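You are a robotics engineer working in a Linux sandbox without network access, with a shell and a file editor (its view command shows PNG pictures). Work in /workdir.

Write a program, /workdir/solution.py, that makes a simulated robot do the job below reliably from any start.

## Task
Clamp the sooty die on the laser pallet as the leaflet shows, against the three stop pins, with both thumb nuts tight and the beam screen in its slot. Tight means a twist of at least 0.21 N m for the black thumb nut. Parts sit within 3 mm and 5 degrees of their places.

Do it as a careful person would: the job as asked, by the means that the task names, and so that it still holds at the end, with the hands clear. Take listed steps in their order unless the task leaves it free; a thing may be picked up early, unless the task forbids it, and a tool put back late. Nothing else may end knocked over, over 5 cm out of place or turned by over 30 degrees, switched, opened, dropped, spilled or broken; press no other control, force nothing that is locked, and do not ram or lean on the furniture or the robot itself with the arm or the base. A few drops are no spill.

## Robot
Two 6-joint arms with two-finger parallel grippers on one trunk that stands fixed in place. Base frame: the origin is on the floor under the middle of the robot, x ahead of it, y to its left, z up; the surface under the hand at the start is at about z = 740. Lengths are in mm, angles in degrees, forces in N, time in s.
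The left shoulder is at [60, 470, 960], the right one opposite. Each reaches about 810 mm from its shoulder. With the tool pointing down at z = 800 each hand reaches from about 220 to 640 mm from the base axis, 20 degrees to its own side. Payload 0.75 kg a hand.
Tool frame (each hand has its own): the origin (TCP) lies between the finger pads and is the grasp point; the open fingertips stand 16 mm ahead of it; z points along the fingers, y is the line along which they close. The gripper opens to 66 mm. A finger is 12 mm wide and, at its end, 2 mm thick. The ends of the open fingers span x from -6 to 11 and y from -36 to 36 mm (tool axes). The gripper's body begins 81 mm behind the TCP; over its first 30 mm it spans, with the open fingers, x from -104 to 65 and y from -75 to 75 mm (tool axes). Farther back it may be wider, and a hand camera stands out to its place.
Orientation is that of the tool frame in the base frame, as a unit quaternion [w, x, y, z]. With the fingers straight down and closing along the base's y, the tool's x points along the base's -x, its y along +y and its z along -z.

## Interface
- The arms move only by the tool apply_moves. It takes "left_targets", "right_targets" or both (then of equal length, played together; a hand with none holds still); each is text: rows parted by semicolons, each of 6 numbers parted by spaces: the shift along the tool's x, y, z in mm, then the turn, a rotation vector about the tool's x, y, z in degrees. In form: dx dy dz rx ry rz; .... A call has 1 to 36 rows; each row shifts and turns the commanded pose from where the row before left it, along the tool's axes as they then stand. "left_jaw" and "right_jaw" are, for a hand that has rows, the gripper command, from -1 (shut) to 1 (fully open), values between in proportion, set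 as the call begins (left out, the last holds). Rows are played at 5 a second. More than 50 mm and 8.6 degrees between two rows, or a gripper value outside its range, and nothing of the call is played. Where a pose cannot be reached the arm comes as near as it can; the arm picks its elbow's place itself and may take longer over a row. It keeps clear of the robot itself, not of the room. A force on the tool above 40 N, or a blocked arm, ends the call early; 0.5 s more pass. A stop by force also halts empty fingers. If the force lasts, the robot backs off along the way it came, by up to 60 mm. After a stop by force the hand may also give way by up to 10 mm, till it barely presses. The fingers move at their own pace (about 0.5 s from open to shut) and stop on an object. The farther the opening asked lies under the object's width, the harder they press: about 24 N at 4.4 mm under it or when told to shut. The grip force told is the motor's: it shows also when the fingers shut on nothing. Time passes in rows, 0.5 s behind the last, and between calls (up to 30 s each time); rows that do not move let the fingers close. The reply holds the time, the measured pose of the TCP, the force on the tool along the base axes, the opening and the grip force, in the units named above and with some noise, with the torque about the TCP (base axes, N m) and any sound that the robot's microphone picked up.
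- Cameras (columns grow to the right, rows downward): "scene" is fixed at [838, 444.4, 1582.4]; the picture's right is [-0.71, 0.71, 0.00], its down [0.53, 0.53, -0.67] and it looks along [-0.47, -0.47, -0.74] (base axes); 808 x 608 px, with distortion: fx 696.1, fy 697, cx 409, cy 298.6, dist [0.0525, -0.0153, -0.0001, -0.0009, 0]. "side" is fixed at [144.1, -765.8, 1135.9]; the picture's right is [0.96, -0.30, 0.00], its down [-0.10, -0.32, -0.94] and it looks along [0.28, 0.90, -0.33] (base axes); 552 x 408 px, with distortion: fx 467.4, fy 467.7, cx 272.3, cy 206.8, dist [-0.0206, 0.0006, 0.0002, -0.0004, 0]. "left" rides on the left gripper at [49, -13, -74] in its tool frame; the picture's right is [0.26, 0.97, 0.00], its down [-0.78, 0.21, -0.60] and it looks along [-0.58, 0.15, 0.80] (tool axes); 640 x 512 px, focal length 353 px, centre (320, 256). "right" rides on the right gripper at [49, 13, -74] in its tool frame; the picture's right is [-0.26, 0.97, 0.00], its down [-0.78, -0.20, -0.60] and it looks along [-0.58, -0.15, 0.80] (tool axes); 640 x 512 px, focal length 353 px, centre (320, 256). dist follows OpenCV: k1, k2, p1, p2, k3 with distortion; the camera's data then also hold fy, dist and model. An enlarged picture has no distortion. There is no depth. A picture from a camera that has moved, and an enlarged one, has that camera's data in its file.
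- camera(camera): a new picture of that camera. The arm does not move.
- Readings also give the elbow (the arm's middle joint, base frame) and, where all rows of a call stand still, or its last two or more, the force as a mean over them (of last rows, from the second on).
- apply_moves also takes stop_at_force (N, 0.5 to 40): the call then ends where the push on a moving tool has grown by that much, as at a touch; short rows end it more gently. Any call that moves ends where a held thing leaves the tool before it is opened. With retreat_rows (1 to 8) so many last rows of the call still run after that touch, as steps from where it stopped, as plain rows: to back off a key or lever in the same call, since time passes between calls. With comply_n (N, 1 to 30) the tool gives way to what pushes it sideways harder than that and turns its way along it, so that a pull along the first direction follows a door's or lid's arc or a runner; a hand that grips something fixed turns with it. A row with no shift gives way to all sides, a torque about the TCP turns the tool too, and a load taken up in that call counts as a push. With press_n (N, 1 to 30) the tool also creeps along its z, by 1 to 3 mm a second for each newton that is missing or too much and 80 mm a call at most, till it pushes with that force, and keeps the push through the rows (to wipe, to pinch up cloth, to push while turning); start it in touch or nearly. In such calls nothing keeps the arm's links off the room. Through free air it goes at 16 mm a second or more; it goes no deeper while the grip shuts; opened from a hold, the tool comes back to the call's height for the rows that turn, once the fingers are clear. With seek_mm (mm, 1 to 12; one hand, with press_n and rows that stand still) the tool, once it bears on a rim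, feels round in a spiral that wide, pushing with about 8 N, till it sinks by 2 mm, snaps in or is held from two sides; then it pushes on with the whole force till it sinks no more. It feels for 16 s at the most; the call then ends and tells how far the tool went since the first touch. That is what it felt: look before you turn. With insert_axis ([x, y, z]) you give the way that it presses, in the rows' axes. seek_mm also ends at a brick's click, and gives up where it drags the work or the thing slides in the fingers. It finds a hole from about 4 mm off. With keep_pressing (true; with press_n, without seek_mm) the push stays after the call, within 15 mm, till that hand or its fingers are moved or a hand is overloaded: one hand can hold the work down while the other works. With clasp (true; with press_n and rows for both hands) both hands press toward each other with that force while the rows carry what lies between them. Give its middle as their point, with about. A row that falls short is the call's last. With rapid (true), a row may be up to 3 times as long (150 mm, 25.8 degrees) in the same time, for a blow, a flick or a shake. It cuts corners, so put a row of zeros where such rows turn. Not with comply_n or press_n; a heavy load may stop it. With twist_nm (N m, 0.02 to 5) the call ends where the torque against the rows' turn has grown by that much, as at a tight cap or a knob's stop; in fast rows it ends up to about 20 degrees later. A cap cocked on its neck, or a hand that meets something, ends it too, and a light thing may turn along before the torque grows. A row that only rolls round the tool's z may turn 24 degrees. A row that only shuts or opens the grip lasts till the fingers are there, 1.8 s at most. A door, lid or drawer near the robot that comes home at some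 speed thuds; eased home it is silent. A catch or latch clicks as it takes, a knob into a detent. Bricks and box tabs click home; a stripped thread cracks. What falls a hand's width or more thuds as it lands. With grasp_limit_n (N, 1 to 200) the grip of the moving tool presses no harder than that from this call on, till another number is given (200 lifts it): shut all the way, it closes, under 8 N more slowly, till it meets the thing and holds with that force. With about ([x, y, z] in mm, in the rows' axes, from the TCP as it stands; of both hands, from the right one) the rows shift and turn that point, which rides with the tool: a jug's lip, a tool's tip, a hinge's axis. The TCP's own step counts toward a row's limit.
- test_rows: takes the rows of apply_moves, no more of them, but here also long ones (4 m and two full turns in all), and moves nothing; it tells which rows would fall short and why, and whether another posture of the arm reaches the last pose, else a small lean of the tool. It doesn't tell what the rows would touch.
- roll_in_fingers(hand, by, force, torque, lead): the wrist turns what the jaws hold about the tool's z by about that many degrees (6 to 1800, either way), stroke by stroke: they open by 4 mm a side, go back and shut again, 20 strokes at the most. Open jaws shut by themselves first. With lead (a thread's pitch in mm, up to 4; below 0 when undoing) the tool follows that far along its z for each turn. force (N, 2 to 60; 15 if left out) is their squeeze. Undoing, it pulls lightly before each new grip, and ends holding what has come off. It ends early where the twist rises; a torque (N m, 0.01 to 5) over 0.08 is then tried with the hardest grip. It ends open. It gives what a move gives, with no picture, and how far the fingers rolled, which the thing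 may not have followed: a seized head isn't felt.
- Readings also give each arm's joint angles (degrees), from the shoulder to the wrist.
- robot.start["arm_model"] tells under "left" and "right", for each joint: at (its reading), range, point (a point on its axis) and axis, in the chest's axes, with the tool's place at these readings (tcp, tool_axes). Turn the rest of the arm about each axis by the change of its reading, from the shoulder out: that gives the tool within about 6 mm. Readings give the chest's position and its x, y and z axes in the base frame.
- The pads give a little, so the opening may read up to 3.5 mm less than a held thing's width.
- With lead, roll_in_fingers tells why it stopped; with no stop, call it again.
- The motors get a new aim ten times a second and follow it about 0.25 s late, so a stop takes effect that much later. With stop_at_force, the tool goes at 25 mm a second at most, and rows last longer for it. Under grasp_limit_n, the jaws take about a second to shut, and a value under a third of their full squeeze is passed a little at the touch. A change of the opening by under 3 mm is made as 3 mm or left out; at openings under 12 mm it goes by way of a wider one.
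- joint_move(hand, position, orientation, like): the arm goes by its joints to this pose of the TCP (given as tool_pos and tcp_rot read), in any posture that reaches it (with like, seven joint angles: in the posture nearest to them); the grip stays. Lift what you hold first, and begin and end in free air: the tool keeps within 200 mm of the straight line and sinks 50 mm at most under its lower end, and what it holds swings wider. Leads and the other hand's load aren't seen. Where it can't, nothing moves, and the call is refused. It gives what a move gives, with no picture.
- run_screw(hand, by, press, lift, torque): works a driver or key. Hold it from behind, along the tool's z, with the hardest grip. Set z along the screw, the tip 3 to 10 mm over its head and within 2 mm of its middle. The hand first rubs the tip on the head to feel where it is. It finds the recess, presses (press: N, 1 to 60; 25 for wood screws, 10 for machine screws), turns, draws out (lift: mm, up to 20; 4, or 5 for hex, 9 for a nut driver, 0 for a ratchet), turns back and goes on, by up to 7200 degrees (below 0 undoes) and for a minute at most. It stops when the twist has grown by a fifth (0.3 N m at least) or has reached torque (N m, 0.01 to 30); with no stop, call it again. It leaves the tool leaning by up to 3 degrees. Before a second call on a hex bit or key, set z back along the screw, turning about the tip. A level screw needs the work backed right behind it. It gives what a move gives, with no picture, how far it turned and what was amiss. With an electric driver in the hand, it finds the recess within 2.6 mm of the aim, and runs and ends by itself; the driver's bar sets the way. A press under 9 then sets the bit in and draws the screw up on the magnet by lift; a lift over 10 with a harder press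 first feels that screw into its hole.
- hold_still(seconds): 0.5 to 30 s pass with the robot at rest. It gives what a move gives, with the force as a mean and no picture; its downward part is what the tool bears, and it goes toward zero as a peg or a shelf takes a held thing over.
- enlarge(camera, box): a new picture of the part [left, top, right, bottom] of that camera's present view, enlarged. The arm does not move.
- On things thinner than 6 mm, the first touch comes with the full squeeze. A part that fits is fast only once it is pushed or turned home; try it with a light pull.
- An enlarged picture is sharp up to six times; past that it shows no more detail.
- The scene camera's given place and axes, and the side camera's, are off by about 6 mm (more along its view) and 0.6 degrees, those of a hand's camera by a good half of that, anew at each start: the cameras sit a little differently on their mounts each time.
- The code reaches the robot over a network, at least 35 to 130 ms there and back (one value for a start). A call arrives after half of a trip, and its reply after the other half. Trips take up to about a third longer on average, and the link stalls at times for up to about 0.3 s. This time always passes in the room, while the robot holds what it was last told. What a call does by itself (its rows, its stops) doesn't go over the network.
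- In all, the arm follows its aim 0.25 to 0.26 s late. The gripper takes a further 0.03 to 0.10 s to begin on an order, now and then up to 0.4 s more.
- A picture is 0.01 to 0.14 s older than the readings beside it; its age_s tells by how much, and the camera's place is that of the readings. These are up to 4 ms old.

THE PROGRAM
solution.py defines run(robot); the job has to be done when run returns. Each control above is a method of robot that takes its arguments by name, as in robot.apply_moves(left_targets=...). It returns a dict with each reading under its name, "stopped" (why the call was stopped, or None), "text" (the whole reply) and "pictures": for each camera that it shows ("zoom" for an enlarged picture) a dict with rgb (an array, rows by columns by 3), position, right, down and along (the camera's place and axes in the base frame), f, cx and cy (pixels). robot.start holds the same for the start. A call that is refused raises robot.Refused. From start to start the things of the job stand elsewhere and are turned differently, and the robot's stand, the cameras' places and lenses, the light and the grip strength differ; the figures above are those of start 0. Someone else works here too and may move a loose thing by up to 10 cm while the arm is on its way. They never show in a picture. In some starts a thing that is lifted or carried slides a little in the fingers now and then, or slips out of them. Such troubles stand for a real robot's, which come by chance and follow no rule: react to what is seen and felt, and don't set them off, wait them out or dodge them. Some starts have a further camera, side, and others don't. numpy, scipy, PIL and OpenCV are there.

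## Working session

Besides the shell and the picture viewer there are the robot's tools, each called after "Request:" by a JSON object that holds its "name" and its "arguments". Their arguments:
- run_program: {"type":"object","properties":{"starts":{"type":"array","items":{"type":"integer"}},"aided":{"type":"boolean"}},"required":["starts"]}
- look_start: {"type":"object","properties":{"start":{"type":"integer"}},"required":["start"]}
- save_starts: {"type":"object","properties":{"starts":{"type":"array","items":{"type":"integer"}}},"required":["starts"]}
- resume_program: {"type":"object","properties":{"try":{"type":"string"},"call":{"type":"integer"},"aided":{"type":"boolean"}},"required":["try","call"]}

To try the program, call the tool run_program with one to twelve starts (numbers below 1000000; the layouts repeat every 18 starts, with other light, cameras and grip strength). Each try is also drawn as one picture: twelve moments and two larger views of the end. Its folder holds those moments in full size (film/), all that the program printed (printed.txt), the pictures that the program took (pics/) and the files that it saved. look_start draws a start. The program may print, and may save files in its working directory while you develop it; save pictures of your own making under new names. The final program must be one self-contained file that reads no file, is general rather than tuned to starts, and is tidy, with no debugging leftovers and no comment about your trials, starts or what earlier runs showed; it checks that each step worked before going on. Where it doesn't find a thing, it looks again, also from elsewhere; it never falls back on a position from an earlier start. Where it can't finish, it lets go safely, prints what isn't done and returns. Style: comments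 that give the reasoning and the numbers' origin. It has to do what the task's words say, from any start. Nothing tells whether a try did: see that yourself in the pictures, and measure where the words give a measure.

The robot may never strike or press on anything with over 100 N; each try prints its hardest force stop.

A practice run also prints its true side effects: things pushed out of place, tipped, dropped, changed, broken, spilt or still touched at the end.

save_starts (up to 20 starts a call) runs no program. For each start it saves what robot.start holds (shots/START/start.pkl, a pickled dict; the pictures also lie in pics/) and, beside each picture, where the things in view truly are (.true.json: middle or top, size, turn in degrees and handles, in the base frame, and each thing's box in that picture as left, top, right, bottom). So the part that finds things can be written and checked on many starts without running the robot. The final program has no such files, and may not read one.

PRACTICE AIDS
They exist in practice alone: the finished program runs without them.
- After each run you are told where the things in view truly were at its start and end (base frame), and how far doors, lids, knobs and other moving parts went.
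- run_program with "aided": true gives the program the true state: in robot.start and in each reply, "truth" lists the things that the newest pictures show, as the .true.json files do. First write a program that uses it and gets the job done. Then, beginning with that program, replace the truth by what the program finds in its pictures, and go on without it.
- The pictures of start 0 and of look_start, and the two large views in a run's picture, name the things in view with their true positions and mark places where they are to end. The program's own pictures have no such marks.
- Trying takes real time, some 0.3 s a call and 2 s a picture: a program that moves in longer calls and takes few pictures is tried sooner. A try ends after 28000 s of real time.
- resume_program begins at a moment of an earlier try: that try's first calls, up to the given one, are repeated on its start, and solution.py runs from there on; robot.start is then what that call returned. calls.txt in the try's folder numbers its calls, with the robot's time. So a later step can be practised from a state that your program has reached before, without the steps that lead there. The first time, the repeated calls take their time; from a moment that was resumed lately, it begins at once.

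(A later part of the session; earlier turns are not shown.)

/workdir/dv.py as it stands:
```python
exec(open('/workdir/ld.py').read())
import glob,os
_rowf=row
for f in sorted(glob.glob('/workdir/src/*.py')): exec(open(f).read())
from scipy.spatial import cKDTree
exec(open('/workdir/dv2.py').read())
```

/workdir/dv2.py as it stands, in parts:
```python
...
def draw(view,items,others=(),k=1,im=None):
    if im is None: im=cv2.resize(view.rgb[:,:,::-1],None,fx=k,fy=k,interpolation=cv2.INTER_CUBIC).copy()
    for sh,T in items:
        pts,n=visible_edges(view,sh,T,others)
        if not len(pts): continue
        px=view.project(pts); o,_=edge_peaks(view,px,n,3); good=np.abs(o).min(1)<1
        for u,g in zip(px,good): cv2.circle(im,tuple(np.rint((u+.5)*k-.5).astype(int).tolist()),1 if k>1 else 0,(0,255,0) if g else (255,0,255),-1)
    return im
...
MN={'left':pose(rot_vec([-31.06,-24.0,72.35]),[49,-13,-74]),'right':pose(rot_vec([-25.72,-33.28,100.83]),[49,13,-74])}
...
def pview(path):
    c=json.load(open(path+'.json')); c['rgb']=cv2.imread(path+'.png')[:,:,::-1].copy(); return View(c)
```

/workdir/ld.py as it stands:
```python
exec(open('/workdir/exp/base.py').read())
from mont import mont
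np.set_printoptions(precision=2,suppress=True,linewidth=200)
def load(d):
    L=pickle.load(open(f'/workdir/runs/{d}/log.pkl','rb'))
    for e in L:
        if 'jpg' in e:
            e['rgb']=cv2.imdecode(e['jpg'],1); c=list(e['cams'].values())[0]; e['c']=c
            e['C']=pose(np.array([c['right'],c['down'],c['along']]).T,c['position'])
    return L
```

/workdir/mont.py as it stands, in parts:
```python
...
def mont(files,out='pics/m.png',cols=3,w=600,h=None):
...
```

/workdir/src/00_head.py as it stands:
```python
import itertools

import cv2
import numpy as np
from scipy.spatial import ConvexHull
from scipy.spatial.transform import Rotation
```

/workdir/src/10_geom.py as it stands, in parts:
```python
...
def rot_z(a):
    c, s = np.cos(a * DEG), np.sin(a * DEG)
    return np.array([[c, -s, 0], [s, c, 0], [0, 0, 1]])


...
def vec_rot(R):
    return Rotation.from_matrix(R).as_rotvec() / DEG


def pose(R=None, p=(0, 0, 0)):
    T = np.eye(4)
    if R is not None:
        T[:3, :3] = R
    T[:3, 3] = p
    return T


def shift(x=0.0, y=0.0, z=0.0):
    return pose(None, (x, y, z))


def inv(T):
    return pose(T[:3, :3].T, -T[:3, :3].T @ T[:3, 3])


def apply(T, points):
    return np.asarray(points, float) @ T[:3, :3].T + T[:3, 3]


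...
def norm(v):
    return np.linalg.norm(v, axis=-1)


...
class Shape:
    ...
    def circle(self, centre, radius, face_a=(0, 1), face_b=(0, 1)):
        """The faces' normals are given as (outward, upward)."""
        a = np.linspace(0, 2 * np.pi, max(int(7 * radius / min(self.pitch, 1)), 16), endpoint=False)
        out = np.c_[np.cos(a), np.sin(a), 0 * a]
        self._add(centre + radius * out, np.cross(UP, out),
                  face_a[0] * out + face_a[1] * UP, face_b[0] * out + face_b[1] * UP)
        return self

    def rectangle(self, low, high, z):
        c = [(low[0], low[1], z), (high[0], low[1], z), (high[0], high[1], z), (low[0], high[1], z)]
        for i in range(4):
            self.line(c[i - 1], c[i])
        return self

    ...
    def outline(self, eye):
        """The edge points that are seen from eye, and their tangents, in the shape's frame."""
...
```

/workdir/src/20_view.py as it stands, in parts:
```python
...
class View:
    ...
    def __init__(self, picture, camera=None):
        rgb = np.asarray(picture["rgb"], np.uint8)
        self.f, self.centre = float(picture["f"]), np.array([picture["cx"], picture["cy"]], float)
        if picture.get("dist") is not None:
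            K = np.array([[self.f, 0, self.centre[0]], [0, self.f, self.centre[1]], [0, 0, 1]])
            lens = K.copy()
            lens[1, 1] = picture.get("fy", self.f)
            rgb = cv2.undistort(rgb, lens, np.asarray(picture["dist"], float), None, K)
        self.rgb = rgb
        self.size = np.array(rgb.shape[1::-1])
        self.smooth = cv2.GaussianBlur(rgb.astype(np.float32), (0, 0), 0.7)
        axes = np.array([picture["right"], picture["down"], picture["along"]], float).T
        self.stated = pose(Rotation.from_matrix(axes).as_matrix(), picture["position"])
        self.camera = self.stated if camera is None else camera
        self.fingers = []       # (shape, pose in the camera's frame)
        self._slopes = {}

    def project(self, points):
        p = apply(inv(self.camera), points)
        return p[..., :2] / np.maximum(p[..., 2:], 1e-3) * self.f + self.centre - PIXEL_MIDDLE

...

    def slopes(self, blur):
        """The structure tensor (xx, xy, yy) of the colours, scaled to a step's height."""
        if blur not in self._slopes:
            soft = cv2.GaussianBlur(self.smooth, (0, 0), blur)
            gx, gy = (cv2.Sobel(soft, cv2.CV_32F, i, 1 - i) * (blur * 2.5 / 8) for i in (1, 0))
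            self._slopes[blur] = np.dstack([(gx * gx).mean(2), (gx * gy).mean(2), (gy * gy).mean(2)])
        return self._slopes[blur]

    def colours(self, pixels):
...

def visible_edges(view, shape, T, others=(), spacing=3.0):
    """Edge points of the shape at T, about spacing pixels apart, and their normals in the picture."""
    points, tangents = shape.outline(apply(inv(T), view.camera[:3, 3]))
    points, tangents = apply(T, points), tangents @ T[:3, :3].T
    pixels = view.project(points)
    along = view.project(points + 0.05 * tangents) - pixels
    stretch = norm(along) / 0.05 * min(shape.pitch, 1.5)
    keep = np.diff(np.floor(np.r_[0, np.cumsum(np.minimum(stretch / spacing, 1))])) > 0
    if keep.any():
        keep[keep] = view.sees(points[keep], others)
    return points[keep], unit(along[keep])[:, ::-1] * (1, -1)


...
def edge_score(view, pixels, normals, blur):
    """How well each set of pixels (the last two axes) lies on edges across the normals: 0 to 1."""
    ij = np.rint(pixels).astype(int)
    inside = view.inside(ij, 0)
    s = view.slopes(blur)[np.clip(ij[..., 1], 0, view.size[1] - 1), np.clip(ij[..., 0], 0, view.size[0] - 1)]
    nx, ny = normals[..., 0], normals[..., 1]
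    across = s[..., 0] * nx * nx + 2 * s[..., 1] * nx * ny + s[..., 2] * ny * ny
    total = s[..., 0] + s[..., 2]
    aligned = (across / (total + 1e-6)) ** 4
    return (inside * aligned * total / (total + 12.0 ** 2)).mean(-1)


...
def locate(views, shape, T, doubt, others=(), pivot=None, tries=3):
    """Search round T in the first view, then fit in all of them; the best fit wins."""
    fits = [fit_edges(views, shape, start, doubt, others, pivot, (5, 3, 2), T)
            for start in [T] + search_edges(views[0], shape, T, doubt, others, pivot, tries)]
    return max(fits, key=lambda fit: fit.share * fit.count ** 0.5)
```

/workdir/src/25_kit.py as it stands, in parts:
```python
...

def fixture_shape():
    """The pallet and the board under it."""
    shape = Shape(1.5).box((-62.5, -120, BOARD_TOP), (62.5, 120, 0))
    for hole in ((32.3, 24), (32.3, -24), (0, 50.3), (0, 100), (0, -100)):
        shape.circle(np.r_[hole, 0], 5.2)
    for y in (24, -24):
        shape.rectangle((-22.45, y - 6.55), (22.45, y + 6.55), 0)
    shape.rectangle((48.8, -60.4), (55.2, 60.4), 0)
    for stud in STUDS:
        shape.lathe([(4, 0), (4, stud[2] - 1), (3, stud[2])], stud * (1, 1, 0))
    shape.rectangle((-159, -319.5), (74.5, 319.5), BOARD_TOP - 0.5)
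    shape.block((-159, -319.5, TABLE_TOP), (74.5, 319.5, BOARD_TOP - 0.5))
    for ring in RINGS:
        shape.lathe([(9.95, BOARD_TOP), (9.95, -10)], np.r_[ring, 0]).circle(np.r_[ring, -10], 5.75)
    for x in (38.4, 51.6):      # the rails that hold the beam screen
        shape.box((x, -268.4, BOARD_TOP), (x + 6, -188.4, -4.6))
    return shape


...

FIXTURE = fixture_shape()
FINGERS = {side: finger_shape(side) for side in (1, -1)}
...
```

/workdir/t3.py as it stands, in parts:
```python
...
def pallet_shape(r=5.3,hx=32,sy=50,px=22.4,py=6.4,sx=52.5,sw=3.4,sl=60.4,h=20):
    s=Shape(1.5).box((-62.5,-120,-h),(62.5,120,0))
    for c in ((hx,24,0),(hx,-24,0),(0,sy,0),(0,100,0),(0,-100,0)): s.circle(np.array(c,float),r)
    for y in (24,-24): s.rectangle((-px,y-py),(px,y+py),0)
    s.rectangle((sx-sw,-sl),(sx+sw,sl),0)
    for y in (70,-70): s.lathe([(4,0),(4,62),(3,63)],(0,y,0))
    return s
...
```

View /workdir/pics/m.png

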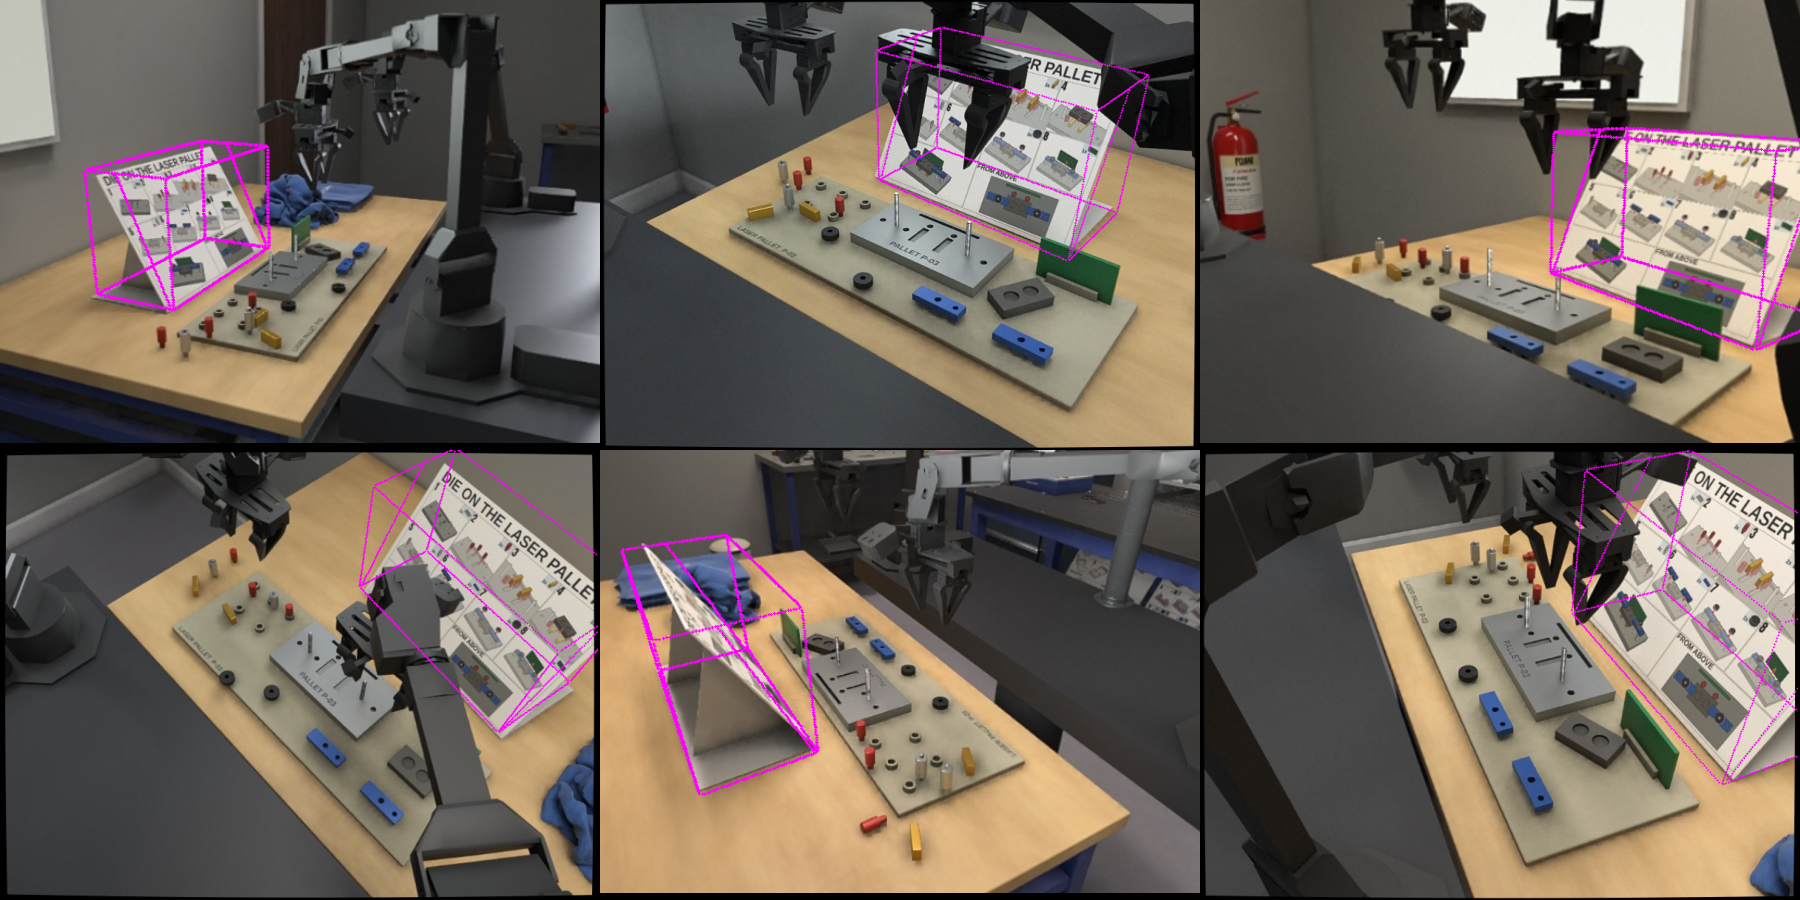

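```bash
cd /workdir; python - <<'E'
s=open('src/20_view.py').read()
s=s.replace('''        self.fingers = []       # (shape, pose in the camera's frame)
        self._slopes = {}
''','''        self.fingers = []       # (shape, pose in the camera's frame)
        self._slopes = {}
''')
s=s.replace('''    def slopes(self, blur):
        """The structure tensor (xx, xy, yy) of the colours, scaled to a step's height."""
        if blur not in self._slopes:
            soft = cv2.GaussianBlur(self.smooth, (0, 0), blur)
            gx, gy = (cv2.Sobel(soft, cv2.CV_32F, i, 1 - i) * (blur * 2.5 / 8) for i in (1, 0))
            self._slopes[blur] = np.dstack([(gx * gx).mean(2), (gx * gy).mean(2), (gy * gy).mean(2)])
        return self._slopes[blur]
''','''    def scale(self, point):
        """Pixels to the millimetre at a world point."""
        return self.f / max(apply(inv(self.camera), point)[2], 1)

    def cover(self, things):
        """A mask of the pixels in which these (shape, world pose) lie."""
        mask = np.zeros(self.rgb.shape[:2], np.uint8)
        for shape, T in things:
            for solid in shape.solids:
                corners = apply(T, solid.corners)
                if apply(inv(self.camera), corners)[:, 2].max() > 0:
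                    pixels = np.clip(self.project(corners), -2e4, 2e4).astype(np.int32)
                    cv2.fillConvexPoly(mask, cv2.convexHull(pixels), 1)
        return mask > 0

    @functools.cached_property
    def clear(self):
        """The pixels that the fingers leave free."""
        return ~self.cover([(shape, self.camera @ T) for shape, T in self.fingers])

    def at(self, image, pixels):
        """The image's values at these pixels; zero outside it."""
        ij = np.rint(pixels).astype(int)
        ij[~self.inside(ij, 0)] = 0
        image[0, 0] = 0
        return image[ij[..., 1], ij[..., 0]]

    def slopes(self, blur):
        """The structure tensor (xx, xy, yy) of the colours, scaled to a step's height."""
        if blur not in self._slopes:
            soft = cv2.GaussianBlur(self.smooth, (0, 0), blur)
            gx, gy = (cv2.Sobel(soft, cv2.CV_32F, i, 1 - i) * (blur * 2.5 / 8) for i in (1, 0))
            tensor = np.dstack([(gx * gx).mean(2), (gx * gy).mean(2), (gy * gy).mean(2)])
            self._slopes[blur] = tensor * self.clear[..., None]
        return self._slopes[blur]
''')
s=s.replace('''def visible_edges(view, shape, T, others=(), spacing=3.0):
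    """Edge points of the shape at T, about spacing pixels apart, and their normals in the picture."""
''','''def visible_edges(view, shape, T, others=(), spacing=3.0):
    """Edge points of the shape at T, about spacing pixels apart, and their normals in the picture.

    With others=None, points count even where they are hidden or outside the picture.
    """
''')
s=s.replace('''    if keep.any():
        keep[keep] = view.sees''','''    if keep.any() and others is not None:
        keep[keep] = view.sees''')
s=s.replace('''    ij = np.rint(pixels).astype(int)
    inside = view.inside(ij, 0)
    s = view.slopes(blur)[np.clip(ij[..., 1], 0, view.size[1] - 1), np.clip(ij[..., 0], 0, view.size[0] - 1)]
''','''    s = view.at(view.slopes(blur), pixels)
''')
s=s.replace("return (inside * aligned * total","return (aligned * total")
s+='''

def grid(xs, ys, zs=(0,)):
    return np.array(list(itertools.product(xs, ys, zs)), float)


def scan(view, shape, turns, places, blur, count=60):
    """The edge score of the shape for each of the turns (rows) at each of the places (columns)."""
    scores = np.zeros((len(turns), len(places)))
    # Within a cell of 80 mm the camera sees about the same outline.
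    cells = np.unique(np.floor((places - places.min(0))[:, :2] / 80), axis=0, return_inverse=True)[1].ravel()
    for cell in np.unique(cells):
        here = places[cells == cell]
        middle = here.mean(0)
        for k, R in enumerate(turns):
            points, normals = visible_edges(view, shape, pose(R, middle), None, 2.0)
            if len(points):
                pick = np.linspace(0, len(points) - 1, count).astype(int)
                pixels = view.project(points[pick] + (here - middle)[:, None])
                scores[k, cells == cell] = edge_score(view, pixels, normals[pick], blur)
    return scores


def best_poses(scores, turns, places, apart, number):
    """The best of a scan, each at least so far from the better ones, as (score, pose)."""
    best, turn = scores.max(0), scores.argmax(0)
    found = []
    while len(found) < number and best.max() > 0:
        k = best.argmax()
        found.append((best[k], pose(turns[turn[k]], places[k])))
        best[norm((places - places[k])[:, :2]) < apart] = 0
    return found
'''
open('src/20_view.py','w').write(s)
s=open('src/00_head.py').read().replace("import itertools","import functools\nimport itertools"); open('src/00_head.py','w').write(s)
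s=open('src/25_kit.py').read()
s=s.replace('''def fixture_shape():
    """The pallet and the board under it."""
    shape''','''def pallet_shape():
    shape''').replace('''stud * (1, 1, 0))
    shape.rectangle((-159''','''stud * (1, 1, 0))
    return shape


def fixture_shape():
    """The pallet and the board under it."""
    shape = pallet_shape()
    shape.rectangle((-159''').replace("FIXTURE = fixture_shape()","PALLET, FIXTURE = pallet_shape(), fixture_shape()")
open('src/25_kit.py','w').write(s)
E
cat > t17.py <<'E'
exec(open('/workdir/dv.py').read())
import time
def find_pallet(view):
    turns=[rot_z(a) for a in range(-20,21,4)]
    places=grid(np.arange(-150,151,6),np.arange(-210,211,6),(-20,0,20))
    sc=scan(view,PALLET,turns,places,3,120)
    c=best_poses(sc,turns,places,15,5)
    fits=[locate([view],FIXTURE,T,(8,8,14,3,3,3),tries=2) for _,T in c]
    return c,fits
ims=[]
for s in range(18):
    tr=json.load(open(f'shots/{s}/pics/000_scene.true.json')); tr=tr if isinstance(tr,list) else tr['things']
    P=np.array([t for t in tr if t['name']=='laser pallet'][0]['centre']); P[2]=772
    for h in ('left','right'):
        v=pview(f'shots/{s}/pics/000_{h}'); v.camera=shift(-470,-40,-772)@v.stated
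        v.fingers=[(sh,inv(MN[h])@shift(y=side*33)) for side,sh in FINGERS.items()]
        t=time.time(); c,fits=find_pallet(v); f=max(fits,key=lambda f:f.share*f.count**.5)
        print(s,h,'%.1f'%(time.time()-t),np.array([x[0] for x in c]),np.array([x.share for x in fits]),f.count,f.pose[:3,3]+(470,40,772)-P,vec_rot(f.pose[:3,:3]),flush=True)
        im=draw(v,[(FIXTURE,f.pose)]); im[~v.clear]=im[~v.clear]//2+(60,0,0); ims.append(im)
    if s==8: break
mont(ims[:12],cols=4,w=450)
E
python t17.py
```

```text
0 left 12.4 [0.41 0.33 0.33 0.32 0.32] [0.88 0.88 0.27 0.39 0.38] 843 [-8.99 -8.86  5.25] [-1.35  0.21 -1.53]
0 right 11.9 [0.39 0.34 0.32 0.31 0.3 ] [0.88 0.22 0.21 0.22 0.88] 588 [-2.69 -1.37  1.05] [ 0.46 -0.07  0.12]
1 left 11.6 [0.27 0.27 0.27 0.26 0.25] [0.4  0.23 0.83 0.38 0.4 ] 687 [-7.64 -4.65 -2.28] [ 0.63  0.03 -2.89]
1 right 11.2 [0.35 0.34 0.32 0.32 0.31] [0.32 0.19 0.19 0.17 0.24] 197 [148.42 -66.61  37.6 ] [0.05 2.55 1.25]
2 left 11.6 [0.43 0.4  0.36 0.35 0.35] [0.93 0.92 0.38 0.49 0.43] 818 [-7.4   6.02 -1.85] [-0.69  1.58  2.09]
2 right 12.6 [0.36 0.32 0.32 0.32 0.31] [0.81 0.52 0.2  0.42 0.21] 548 [ 24.05 -13.6   -1.93] [-1.59 -2.77 -1.55]
3 left 11.6 [0.44 0.4  0.33 0.31 0.31] [0.86 0.87 0.28 0.87 0.39] 1042 [-31.36  -8.26   7.36] [-2.2   3.86 -2.15]
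3 right 11.7 [0.44 0.43 0.41 0.41 0.4 ] [0.35 0.35 0.37 0.32 0.34] 303 [ 200.41 -163.13   22.49] [ 0.52 -2.59 -9.39]
4 left 12.4 [0.36 0.32 0.32 0.29 0.29] [0.92 0.39 0.37 0.38 0.35] 783 [-7.78  1.91 -7.41] [ 0.08  1.62 -0.49]
4 right 11.3 [0.34 0.33 0.33 0.32 0.31] [0.26 0.24 0.24 0.4  0.24] 322 [   0.54 -203.93   -4.93] [ 2.76  2.05 -0.61]
5 left 12.5 [0.33 0.25 0.24 0.22 0.22] [0.93 0.18 0.92 0.5  0.29] 822 [ 12.6   12.13 -17.3 ] [2.32 0.4  3.1 ]
5 right 11.6 [0.41 0.4  0.39 0.37 0.37] [0.36 0.42 0.42 0.32 0.36] 333 [ 186.16 -194.06   -5.01] [ 0.53 -2.71  1.78]
6 left 11.3 [0.48 0.46 0.43 0.42 0.42] [0.93 0.56 0.93 0.6  0.93] 832 [18.25 10.04 -1.75] [ 3.32 -2.35 -3.43]
6 right 12.3 [0.33 0.32 0.32 0.31 0.31] [0.17 0.22 0.19 0.17 0.18] 185 [  95.03 -256.18  -23.61] [ 0.5  -0.84  2.45]
7 left 11.3 [0.49 0.44 0.4  0.4  0.37] [0.96 0.95 0.42 0.53 0.96] 841 [ 0.16 10.71 -2.93] [0.65 0.57 2.29]
7 right 11.2 [0.38 0.36 0.35 0.35 0.35] [0.42 0.27 0.35 0.39 0.31] 346 [   2.65 -146.71  -13.91] [-0.74  0.5   3.  ]
8 left 11.7 [0.24 0.22 0.21 0.21 0.21] [0.89 0.45 0.26 0.11 0.89] 799 [-3.49  3.17 -0.89] [-1.   -0.09 -0.82]
8 right 11.7 [0.45 0.44 0.43 0.4  0.39] [0.37 0.41 0.33 0.25 0.34] 298 [ 205.93 -220.1   -27.11] [-2.15  5.46  2.42]
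```

View /workdir/pics/m.png

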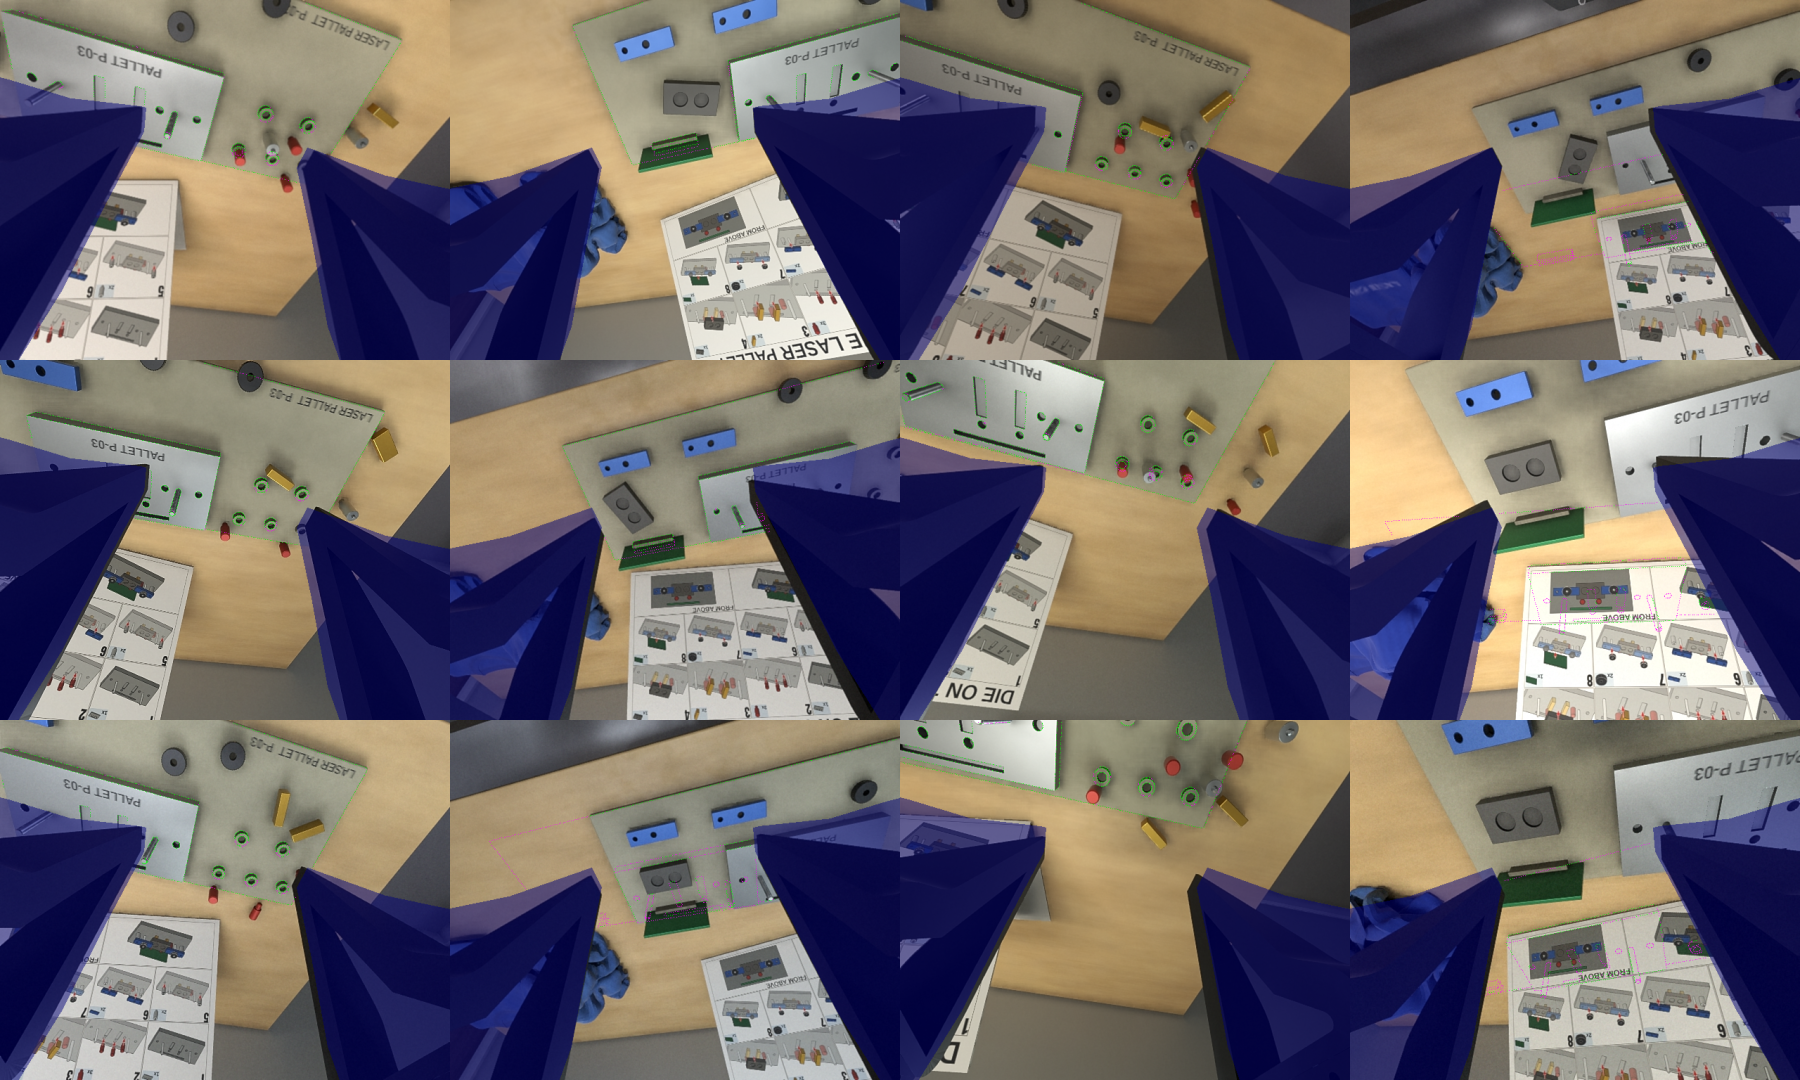

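```bash
cd /workdir; cat > t18.py <<'E'
exec(open('/workdir/dv.py').read())
ims=[]
for s,cam in ((0,'scene'),(1,'side'),(10,'side'),(10,'scene'),(3,'side'),(4,'side')):
    p=f'shots/{s}/pics/000_{cam}'
    if not os.path.exists(p+'.json'): continue
    v=pview(p); im=v.rgb[:,:,::-1].copy()
    for x,z,c in ((160,833,(255,0,255)),(200,833,(0,255,0)),(160,790,(0,255,255)),(200,740,(255,255,0))):
        for y in range(-700,701,20):
            u=v.project(np.array([x,y,z])); cv2.circle(im,tuple(np.rint(u).astype(int).tolist()),1,c,-1)
    ims.append(im)
mont(ims[:6],cols=3,w=600,h=450)
E
python t18.py
```

```text
(no output)
```

View /workdir/pics/m.png

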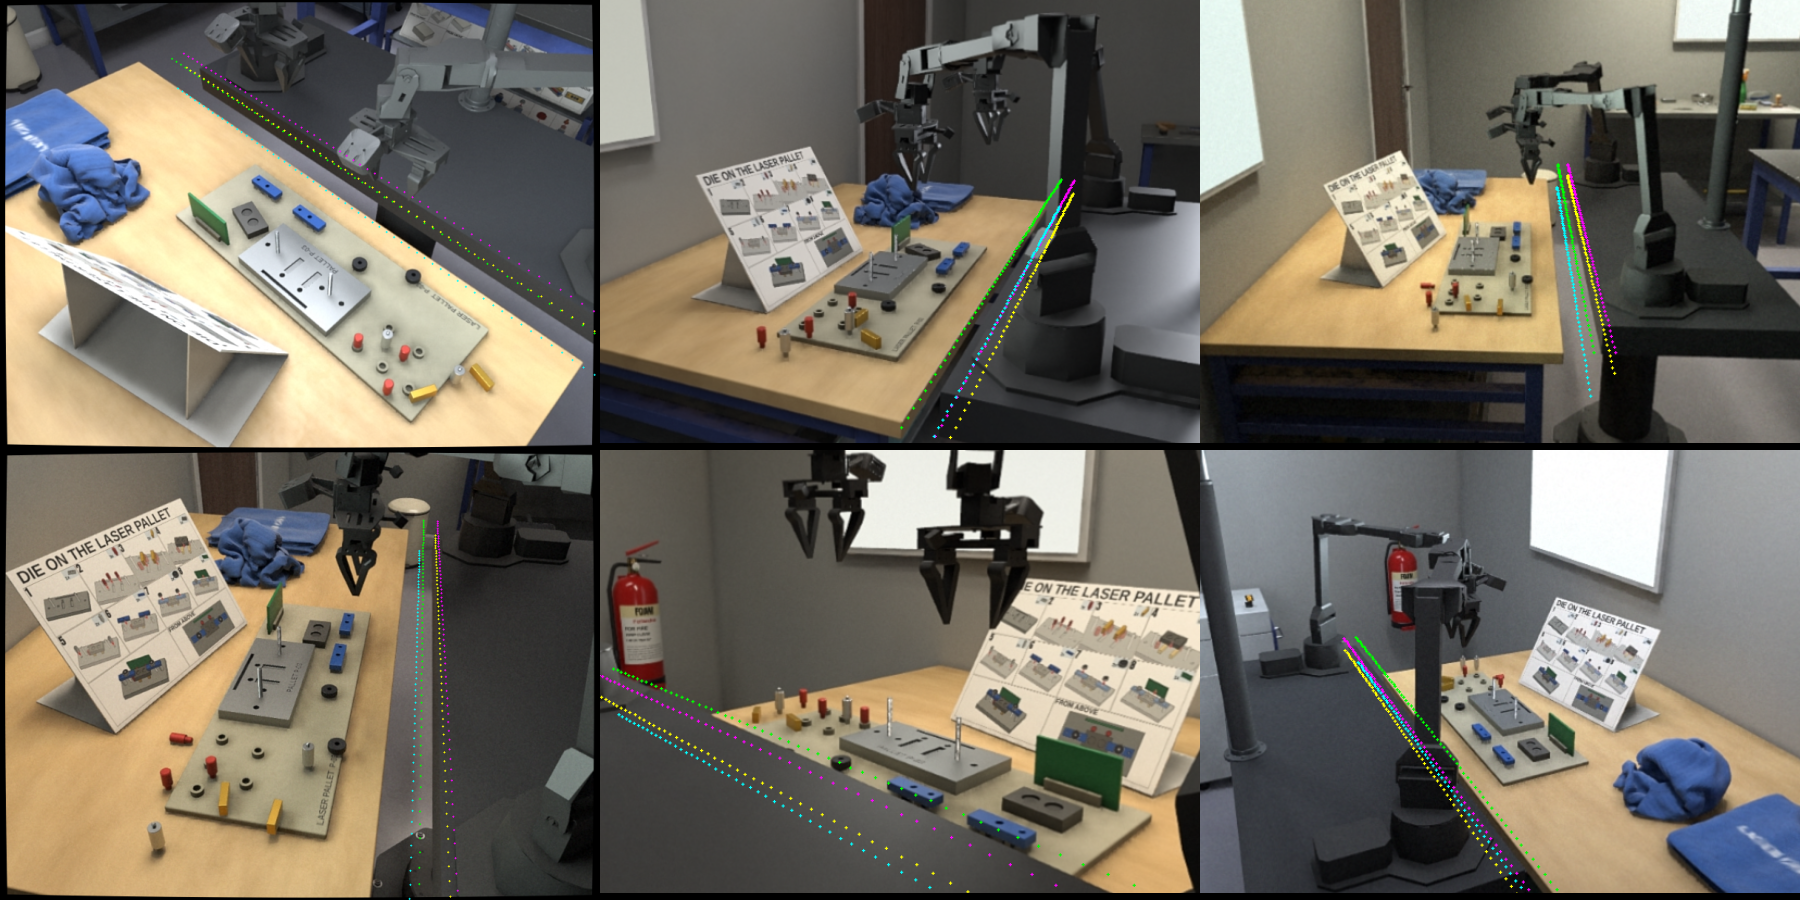

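```bash
cd /workdir; ls; ls src exp runs; wc -l src/*; cat mk.sh; cat src/00_head.py src/01_note.py src/10_geom.py
```

```text
all_truth.txt
cal.pkl
cal2.pkl
dv.py
dv2.py
exp
ld.py
mk.sh
mont.py
pics
plot.py
runs
shots
solution.py
src
start0
t1.py
t10.py
t11.py
t12.py
t13.py
t14.py
t15.py
t16.py
t17.py
t18.py
t2.py
t3.py
t4.py
t5.py
t6.py
t7.py
t8.py
t9.py
views.pkl
exp:
base.py
common.py
e1.py
e2.py
e3.py
e4.py
e5.py
e5b.py
e6.py
e6b.py
e7.py
e7b.py

runs:
002_start10
003_start0
004_start0
004_start13
004_start5
005_start0
005_start11
005_start12
005_start13
005_start7
005_start8
006_start0
006_start5
007_start5
008_start0
008_start3
009_start0
010_start3
011_start0
012_start0

src:
00_head.py
01_note.py
10_geom.py
20_view.py
25_kit.py
30_chain.py
40_arm.py
    8 src/00_head.py
   15 src/01_note.py
  221 src/10_geom.py
  273 src/20_view.py
   98 src/25_kit.py
  106 src/30_chain.py
  161 src/40_arm.py
  882 total
#!/bin/bash
cat src/*.py $1 > solution.py
import functools
import itertools

import cv2
import numpy as np
from scipy.spatial import ConvexHull
from scipy.spatial.transform import Rotation

import time as _time
np.set_printoptions(precision=2, suppress=True, linewidth=200)
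_T0 = _time.time()
def note(*a):
    print('%6.0f' % (_time.time() - _T0), *[('%.2f' % x if isinstance(x, (float, np.floating)) else x) for x in a], flush=True)
def snap(name, view, items, others=()):
    im = view.rgb[:, :, ::-1].copy()
    for sh, T in items:
        pts, n = visible_edges(view, sh, T, others)
        if len(pts):
            px = view.project(pts); o, _ = edge_peaks(view, px, n, 3)
            for u, g in zip(px, np.abs(o).min(1) < 1):
                cv2.circle(im, tuple(np.rint(u).astype(int).tolist()), 1, (0, 255, 0) if g else (255, 0, 255), -1)
    snap.n = getattr(snap, 'n', 0) + 1
    cv2.imwrite('s%03d_%s.jpg' % (snap.n, name.replace(' ', '_')), im); note('snap', snap.n, name)
# ---------------------------------------------------------------------------
# Poses. Lengths are in mm, angles in degrees; a pose is a 4 x 4 matrix.
# ---------------------------------------------------------------------------

DEG = np.pi / 180
UP = np.array([0.0, 0.0, 1.0])


def rot_x(a):
    c, s = np.cos(a * DEG), np.sin(a * DEG)
    return np.array([[1, 0, 0], [0, c, -s], [0, s, c]])


def rot_y(a):
    c, s = np.cos(a * DEG), np.sin(a * DEG)
    return np.array([[c, 0, s], [0, 1, 0], [-s, 0, c]])


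def rot_z(a):
    c, s = np.cos(a * DEG), np.sin(a * DEG)
    return np.array([[c, -s, 0], [s, c, 0], [0, 0, 1]])


def rot_vec(v):
    return cv2.Rodrigues(np.asarray(v, float) * DEG)[0]


def vec_rot(R):
    return Rotation.from_matrix(R).as_rotvec() / DEG


def pose(R=None, p=(0, 0, 0)):
    T = np.eye(4)
    if R is not None:
        T[:3, :3] = R
    T[:3, 3] = p
    return T


def shift(x=0.0, y=0.0, z=0.0):
    return pose(None, (x, y, z))


def inv(T):
    return pose(T[:3, :3].T, -T[:3, :3].T @ T[:3, 3])


def apply(T, points):
    return np.asarray(points, float) @ T[:3, :3].T + T[:3, 3]


def step_between(A, B):
    """The shift and the rotation vector, in A's axes, that lead from A to B."""
    d = inv(A) @ B
    return np.r_[d[:3, 3], vec_rot(d[:3, :3])]


def stepped(A, step):
    return A @ pose(rot_vec(step[3:]), step[:3])


def turned_about(R, point):
    return pose(R, point - R @ point)


def norm(v):
    return np.linalg.norm(v, axis=-1)


def unit(v):
    return np.asarray(v, float) / np.maximum(norm(v), 1e-9)[..., None]


def angle_between(a, b):
    return np.arccos(np.clip(unit(a) @ unit(b), -1, 1)) / DEG


def heading(v):
    return np.arctan2(v[1], v[0]) / DEG


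def wrap(a, period=360):
    return (a + period / 2) % period - period / 2


def shortest_turn(a, b):
    """The least rotation that takes the direction a to the direction b."""
    axis = np.cross(a, b)
    if norm(axis) < 1e-8:
        axis = np.cross(a, (0.6, 0.48, 0.64))
    return rot_vec(unit(axis) * angle_between(a, b))


# ---------------------------------------------------------------------------
# Shapes: convex solids, which hide things and can be hit, and the edges that
# a camera can see on them.
# ---------------------------------------------------------------------------

class Solid:
    """A convex body, kept as the planes n.x <= d and a ball round it."""

    def __init__(self, corners):
        corners = np.asarray(corners, float)
        planes = np.unique(ConvexHull(corners).equations.round(5), axis=0)
        self.n, self.d = planes[:, :3], -planes[:, 3]
        self.corners = corners
        self.middle = (corners.min(0) + corners.max(0)) / 2
        self.radius = norm(corners - self.middle).max()

    def distance(self, points):
        """Signed distance; near corners it errs on the small, safe side."""
        return (points @ self.n.T - self.d).max(-1)

    def hides(self, points, eye, grow):
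        ray = eye - points
        to_middle = self.middle - points
        along = np.clip((to_middle * ray).sum(1) / (ray * ray).sum(1), 0, 1)
        near = norm(to_middle - along[:, None] * ray) < self.radius + 2 * max(grow, 0)
        hidden = np.zeros(len(points), bool)
        if near.any():
            room = self.d + grow - points[near] @ self.n.T
            rate = ray[near] @ self.n.T
            rate[np.abs(rate) < 1e-9] = 1e-9
            t = room / rate
            enter = np.where(rate < 0, t, 0).max(1)
            leave = np.where(rate > 0, t, 1).min(1)
            hidden[near] = np.maximum(enter, 0) < np.minimum(leave, 1)
        return hidden


def box_corners(low, high):
    return np.array(list(itertools.product(*zip(low, high))), float)


class Shape:
    def __init__(self, pitch=1.0):
        self.pitch = pitch      # spacing of the edge points
        self.solids = []
        self.walls = []         # round walls, whose outline depends on the view
        self.edges = np.zeros((0, 4, 3))   # point, tangent, normals of both faces

    def _add(self, *columns):
        self.edges = np.vstack([self.edges, np.stack(np.broadcast_arrays(*columns), 1)])

    def line(self, a, b, face_a=UP, face_b=UP):
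        a, b = np.array(a, float), np.array(b, float)
        n = max(int(norm(b - a) / self.pitch), 2)
        u = np.linspace(0, 1, n + 2)[1:-1, None]
        self._add(a + u * (b - a), unit(b - a), np.array(face_a, float), np.array(face_b, float))
        return self

    def circle(self, centre, radius, face_a=(0, 1), face_b=(0, 1)):
        """The faces' normals are given as (outward, upward)."""
        a = np.linspace(0, 2 * np.pi, max(int(7 * radius / min(self.pitch, 1)), 16), endpoint=False)
        out = np.c_[np.cos(a), np.sin(a), 0 * a]
        self._add(centre + radius * out, np.cross(UP, out),
                  face_a[0] * out + face_a[1] * UP, face_b[0] * out + face_b[1] * UP)
        return self

    def rectangle(self, low, high, z):
        c = [(low[0], low[1], z), (high[0], low[1], z), (high[0], high[1], z), (low[0], high[1], z)]
        for i in range(4):
            self.line(c[i - 1], c[i])
        return self

    def block(self, low, high):
        self.solids.append(Solid(box_corners(low, high)))
        return self

    def box(self, low, high, rounding=0.0):
        """A box and its twelve edges. A rounded edge is seen 0.3 of its radius inside."""
        ends, axes = np.array([low, high], float), np.eye(3)
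        for k in range(3):
            i, j = (k + 1) % 3, (k + 2) % 3
            for u, v in itertools.product((0, 1), repeat=2):
                a, b = ends.copy()
                a[i] = b[i] = ends[u, i] - (2 * u - 1) * 0.3 * rounding
                a[j] = b[j] = ends[v, j] - (2 * v - 1) * 0.3 * rounding
                self.line(a, b, axes[i] * (2 * u - 1), axes[j] * (2 * v - 1))
        return self.block(ends[0] + 0.3 * rounding, ends[1] - 0.3 * rounding)

    def lathe(self, profile, at=(0, 0, 0)):
        """A convex body of revolution; profile is its (radius, z) from the foot up."""
        profile, at = np.array(profile, float), np.array(at, float)
        slope = unit(np.diff(profile, axis=0))
        faces = [(0, -1)] + [(dz, -dr) for dr, dz in slope] + [(0, 1)]
        for k, (r, z) in enumerate(profile):
            self.circle(at + z * UP, r, faces[k], faces[k + 1])
        for (r0, z0), (r1, z1) in zip(profile, profile[1:]):
            if r0 == r1:
                self.walls.append((at, r0, z0, z1))
        a = np.linspace(0, 2 * np.pi, 16, endpoint=False)
        self.solids.append(Solid(np.vstack([at + np.c_[r * np.cos(a), r * np.sin(a), 0 * a + z]
                                            for r, z in profile])))
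        return self

    def hides(self, points, eye, grow):
        hidden = np.zeros(len(points), bool)
        for solid in self.solids:
            hidden |= solid.hides(points, eye, grow)
        return hidden

    def distance(self, points):
        return np.min([solid.distance(points) for solid in self.solids], axis=0)

    def outline(self, eye):
        """The edge points that are seen from eye, and their tangents, in the shape's frame."""
        sight = unit(eye - self.edges[:, 0])
        facing = np.maximum((sight * self.edges[:, 2]).sum(1), (sight * self.edges[:, 3]).sum(1))
        points, tangents = [self.edges[facing > 0.05, 0]], [self.edges[facing > 0.05, 1]]
        for at, r, z0, z1 in self.walls:
            off = (eye - at)[:2]
            if norm(off) > 1.5 * r:
                z = np.linspace(z0, z1, int((z1 - z0) / min(self.pitch, 1)) + 3)[1:-1]
                for side in (-1, 1):
                    a = np.arctan2(off[1], off[0]) + side * np.arccos(r / norm(off))
                    points.append(at + np.c_[0 * z + r * np.cos(a), 0 * z + r * np.sin(a), z])
                    tangents.append(np.tile(UP, (len(z), 1)))
        points, tangents = np.vstack(points), np.vstack(tangents)
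        seen = ~self.hides(points, eye, -0.12)
        return points[seen], tangents[seen]
```

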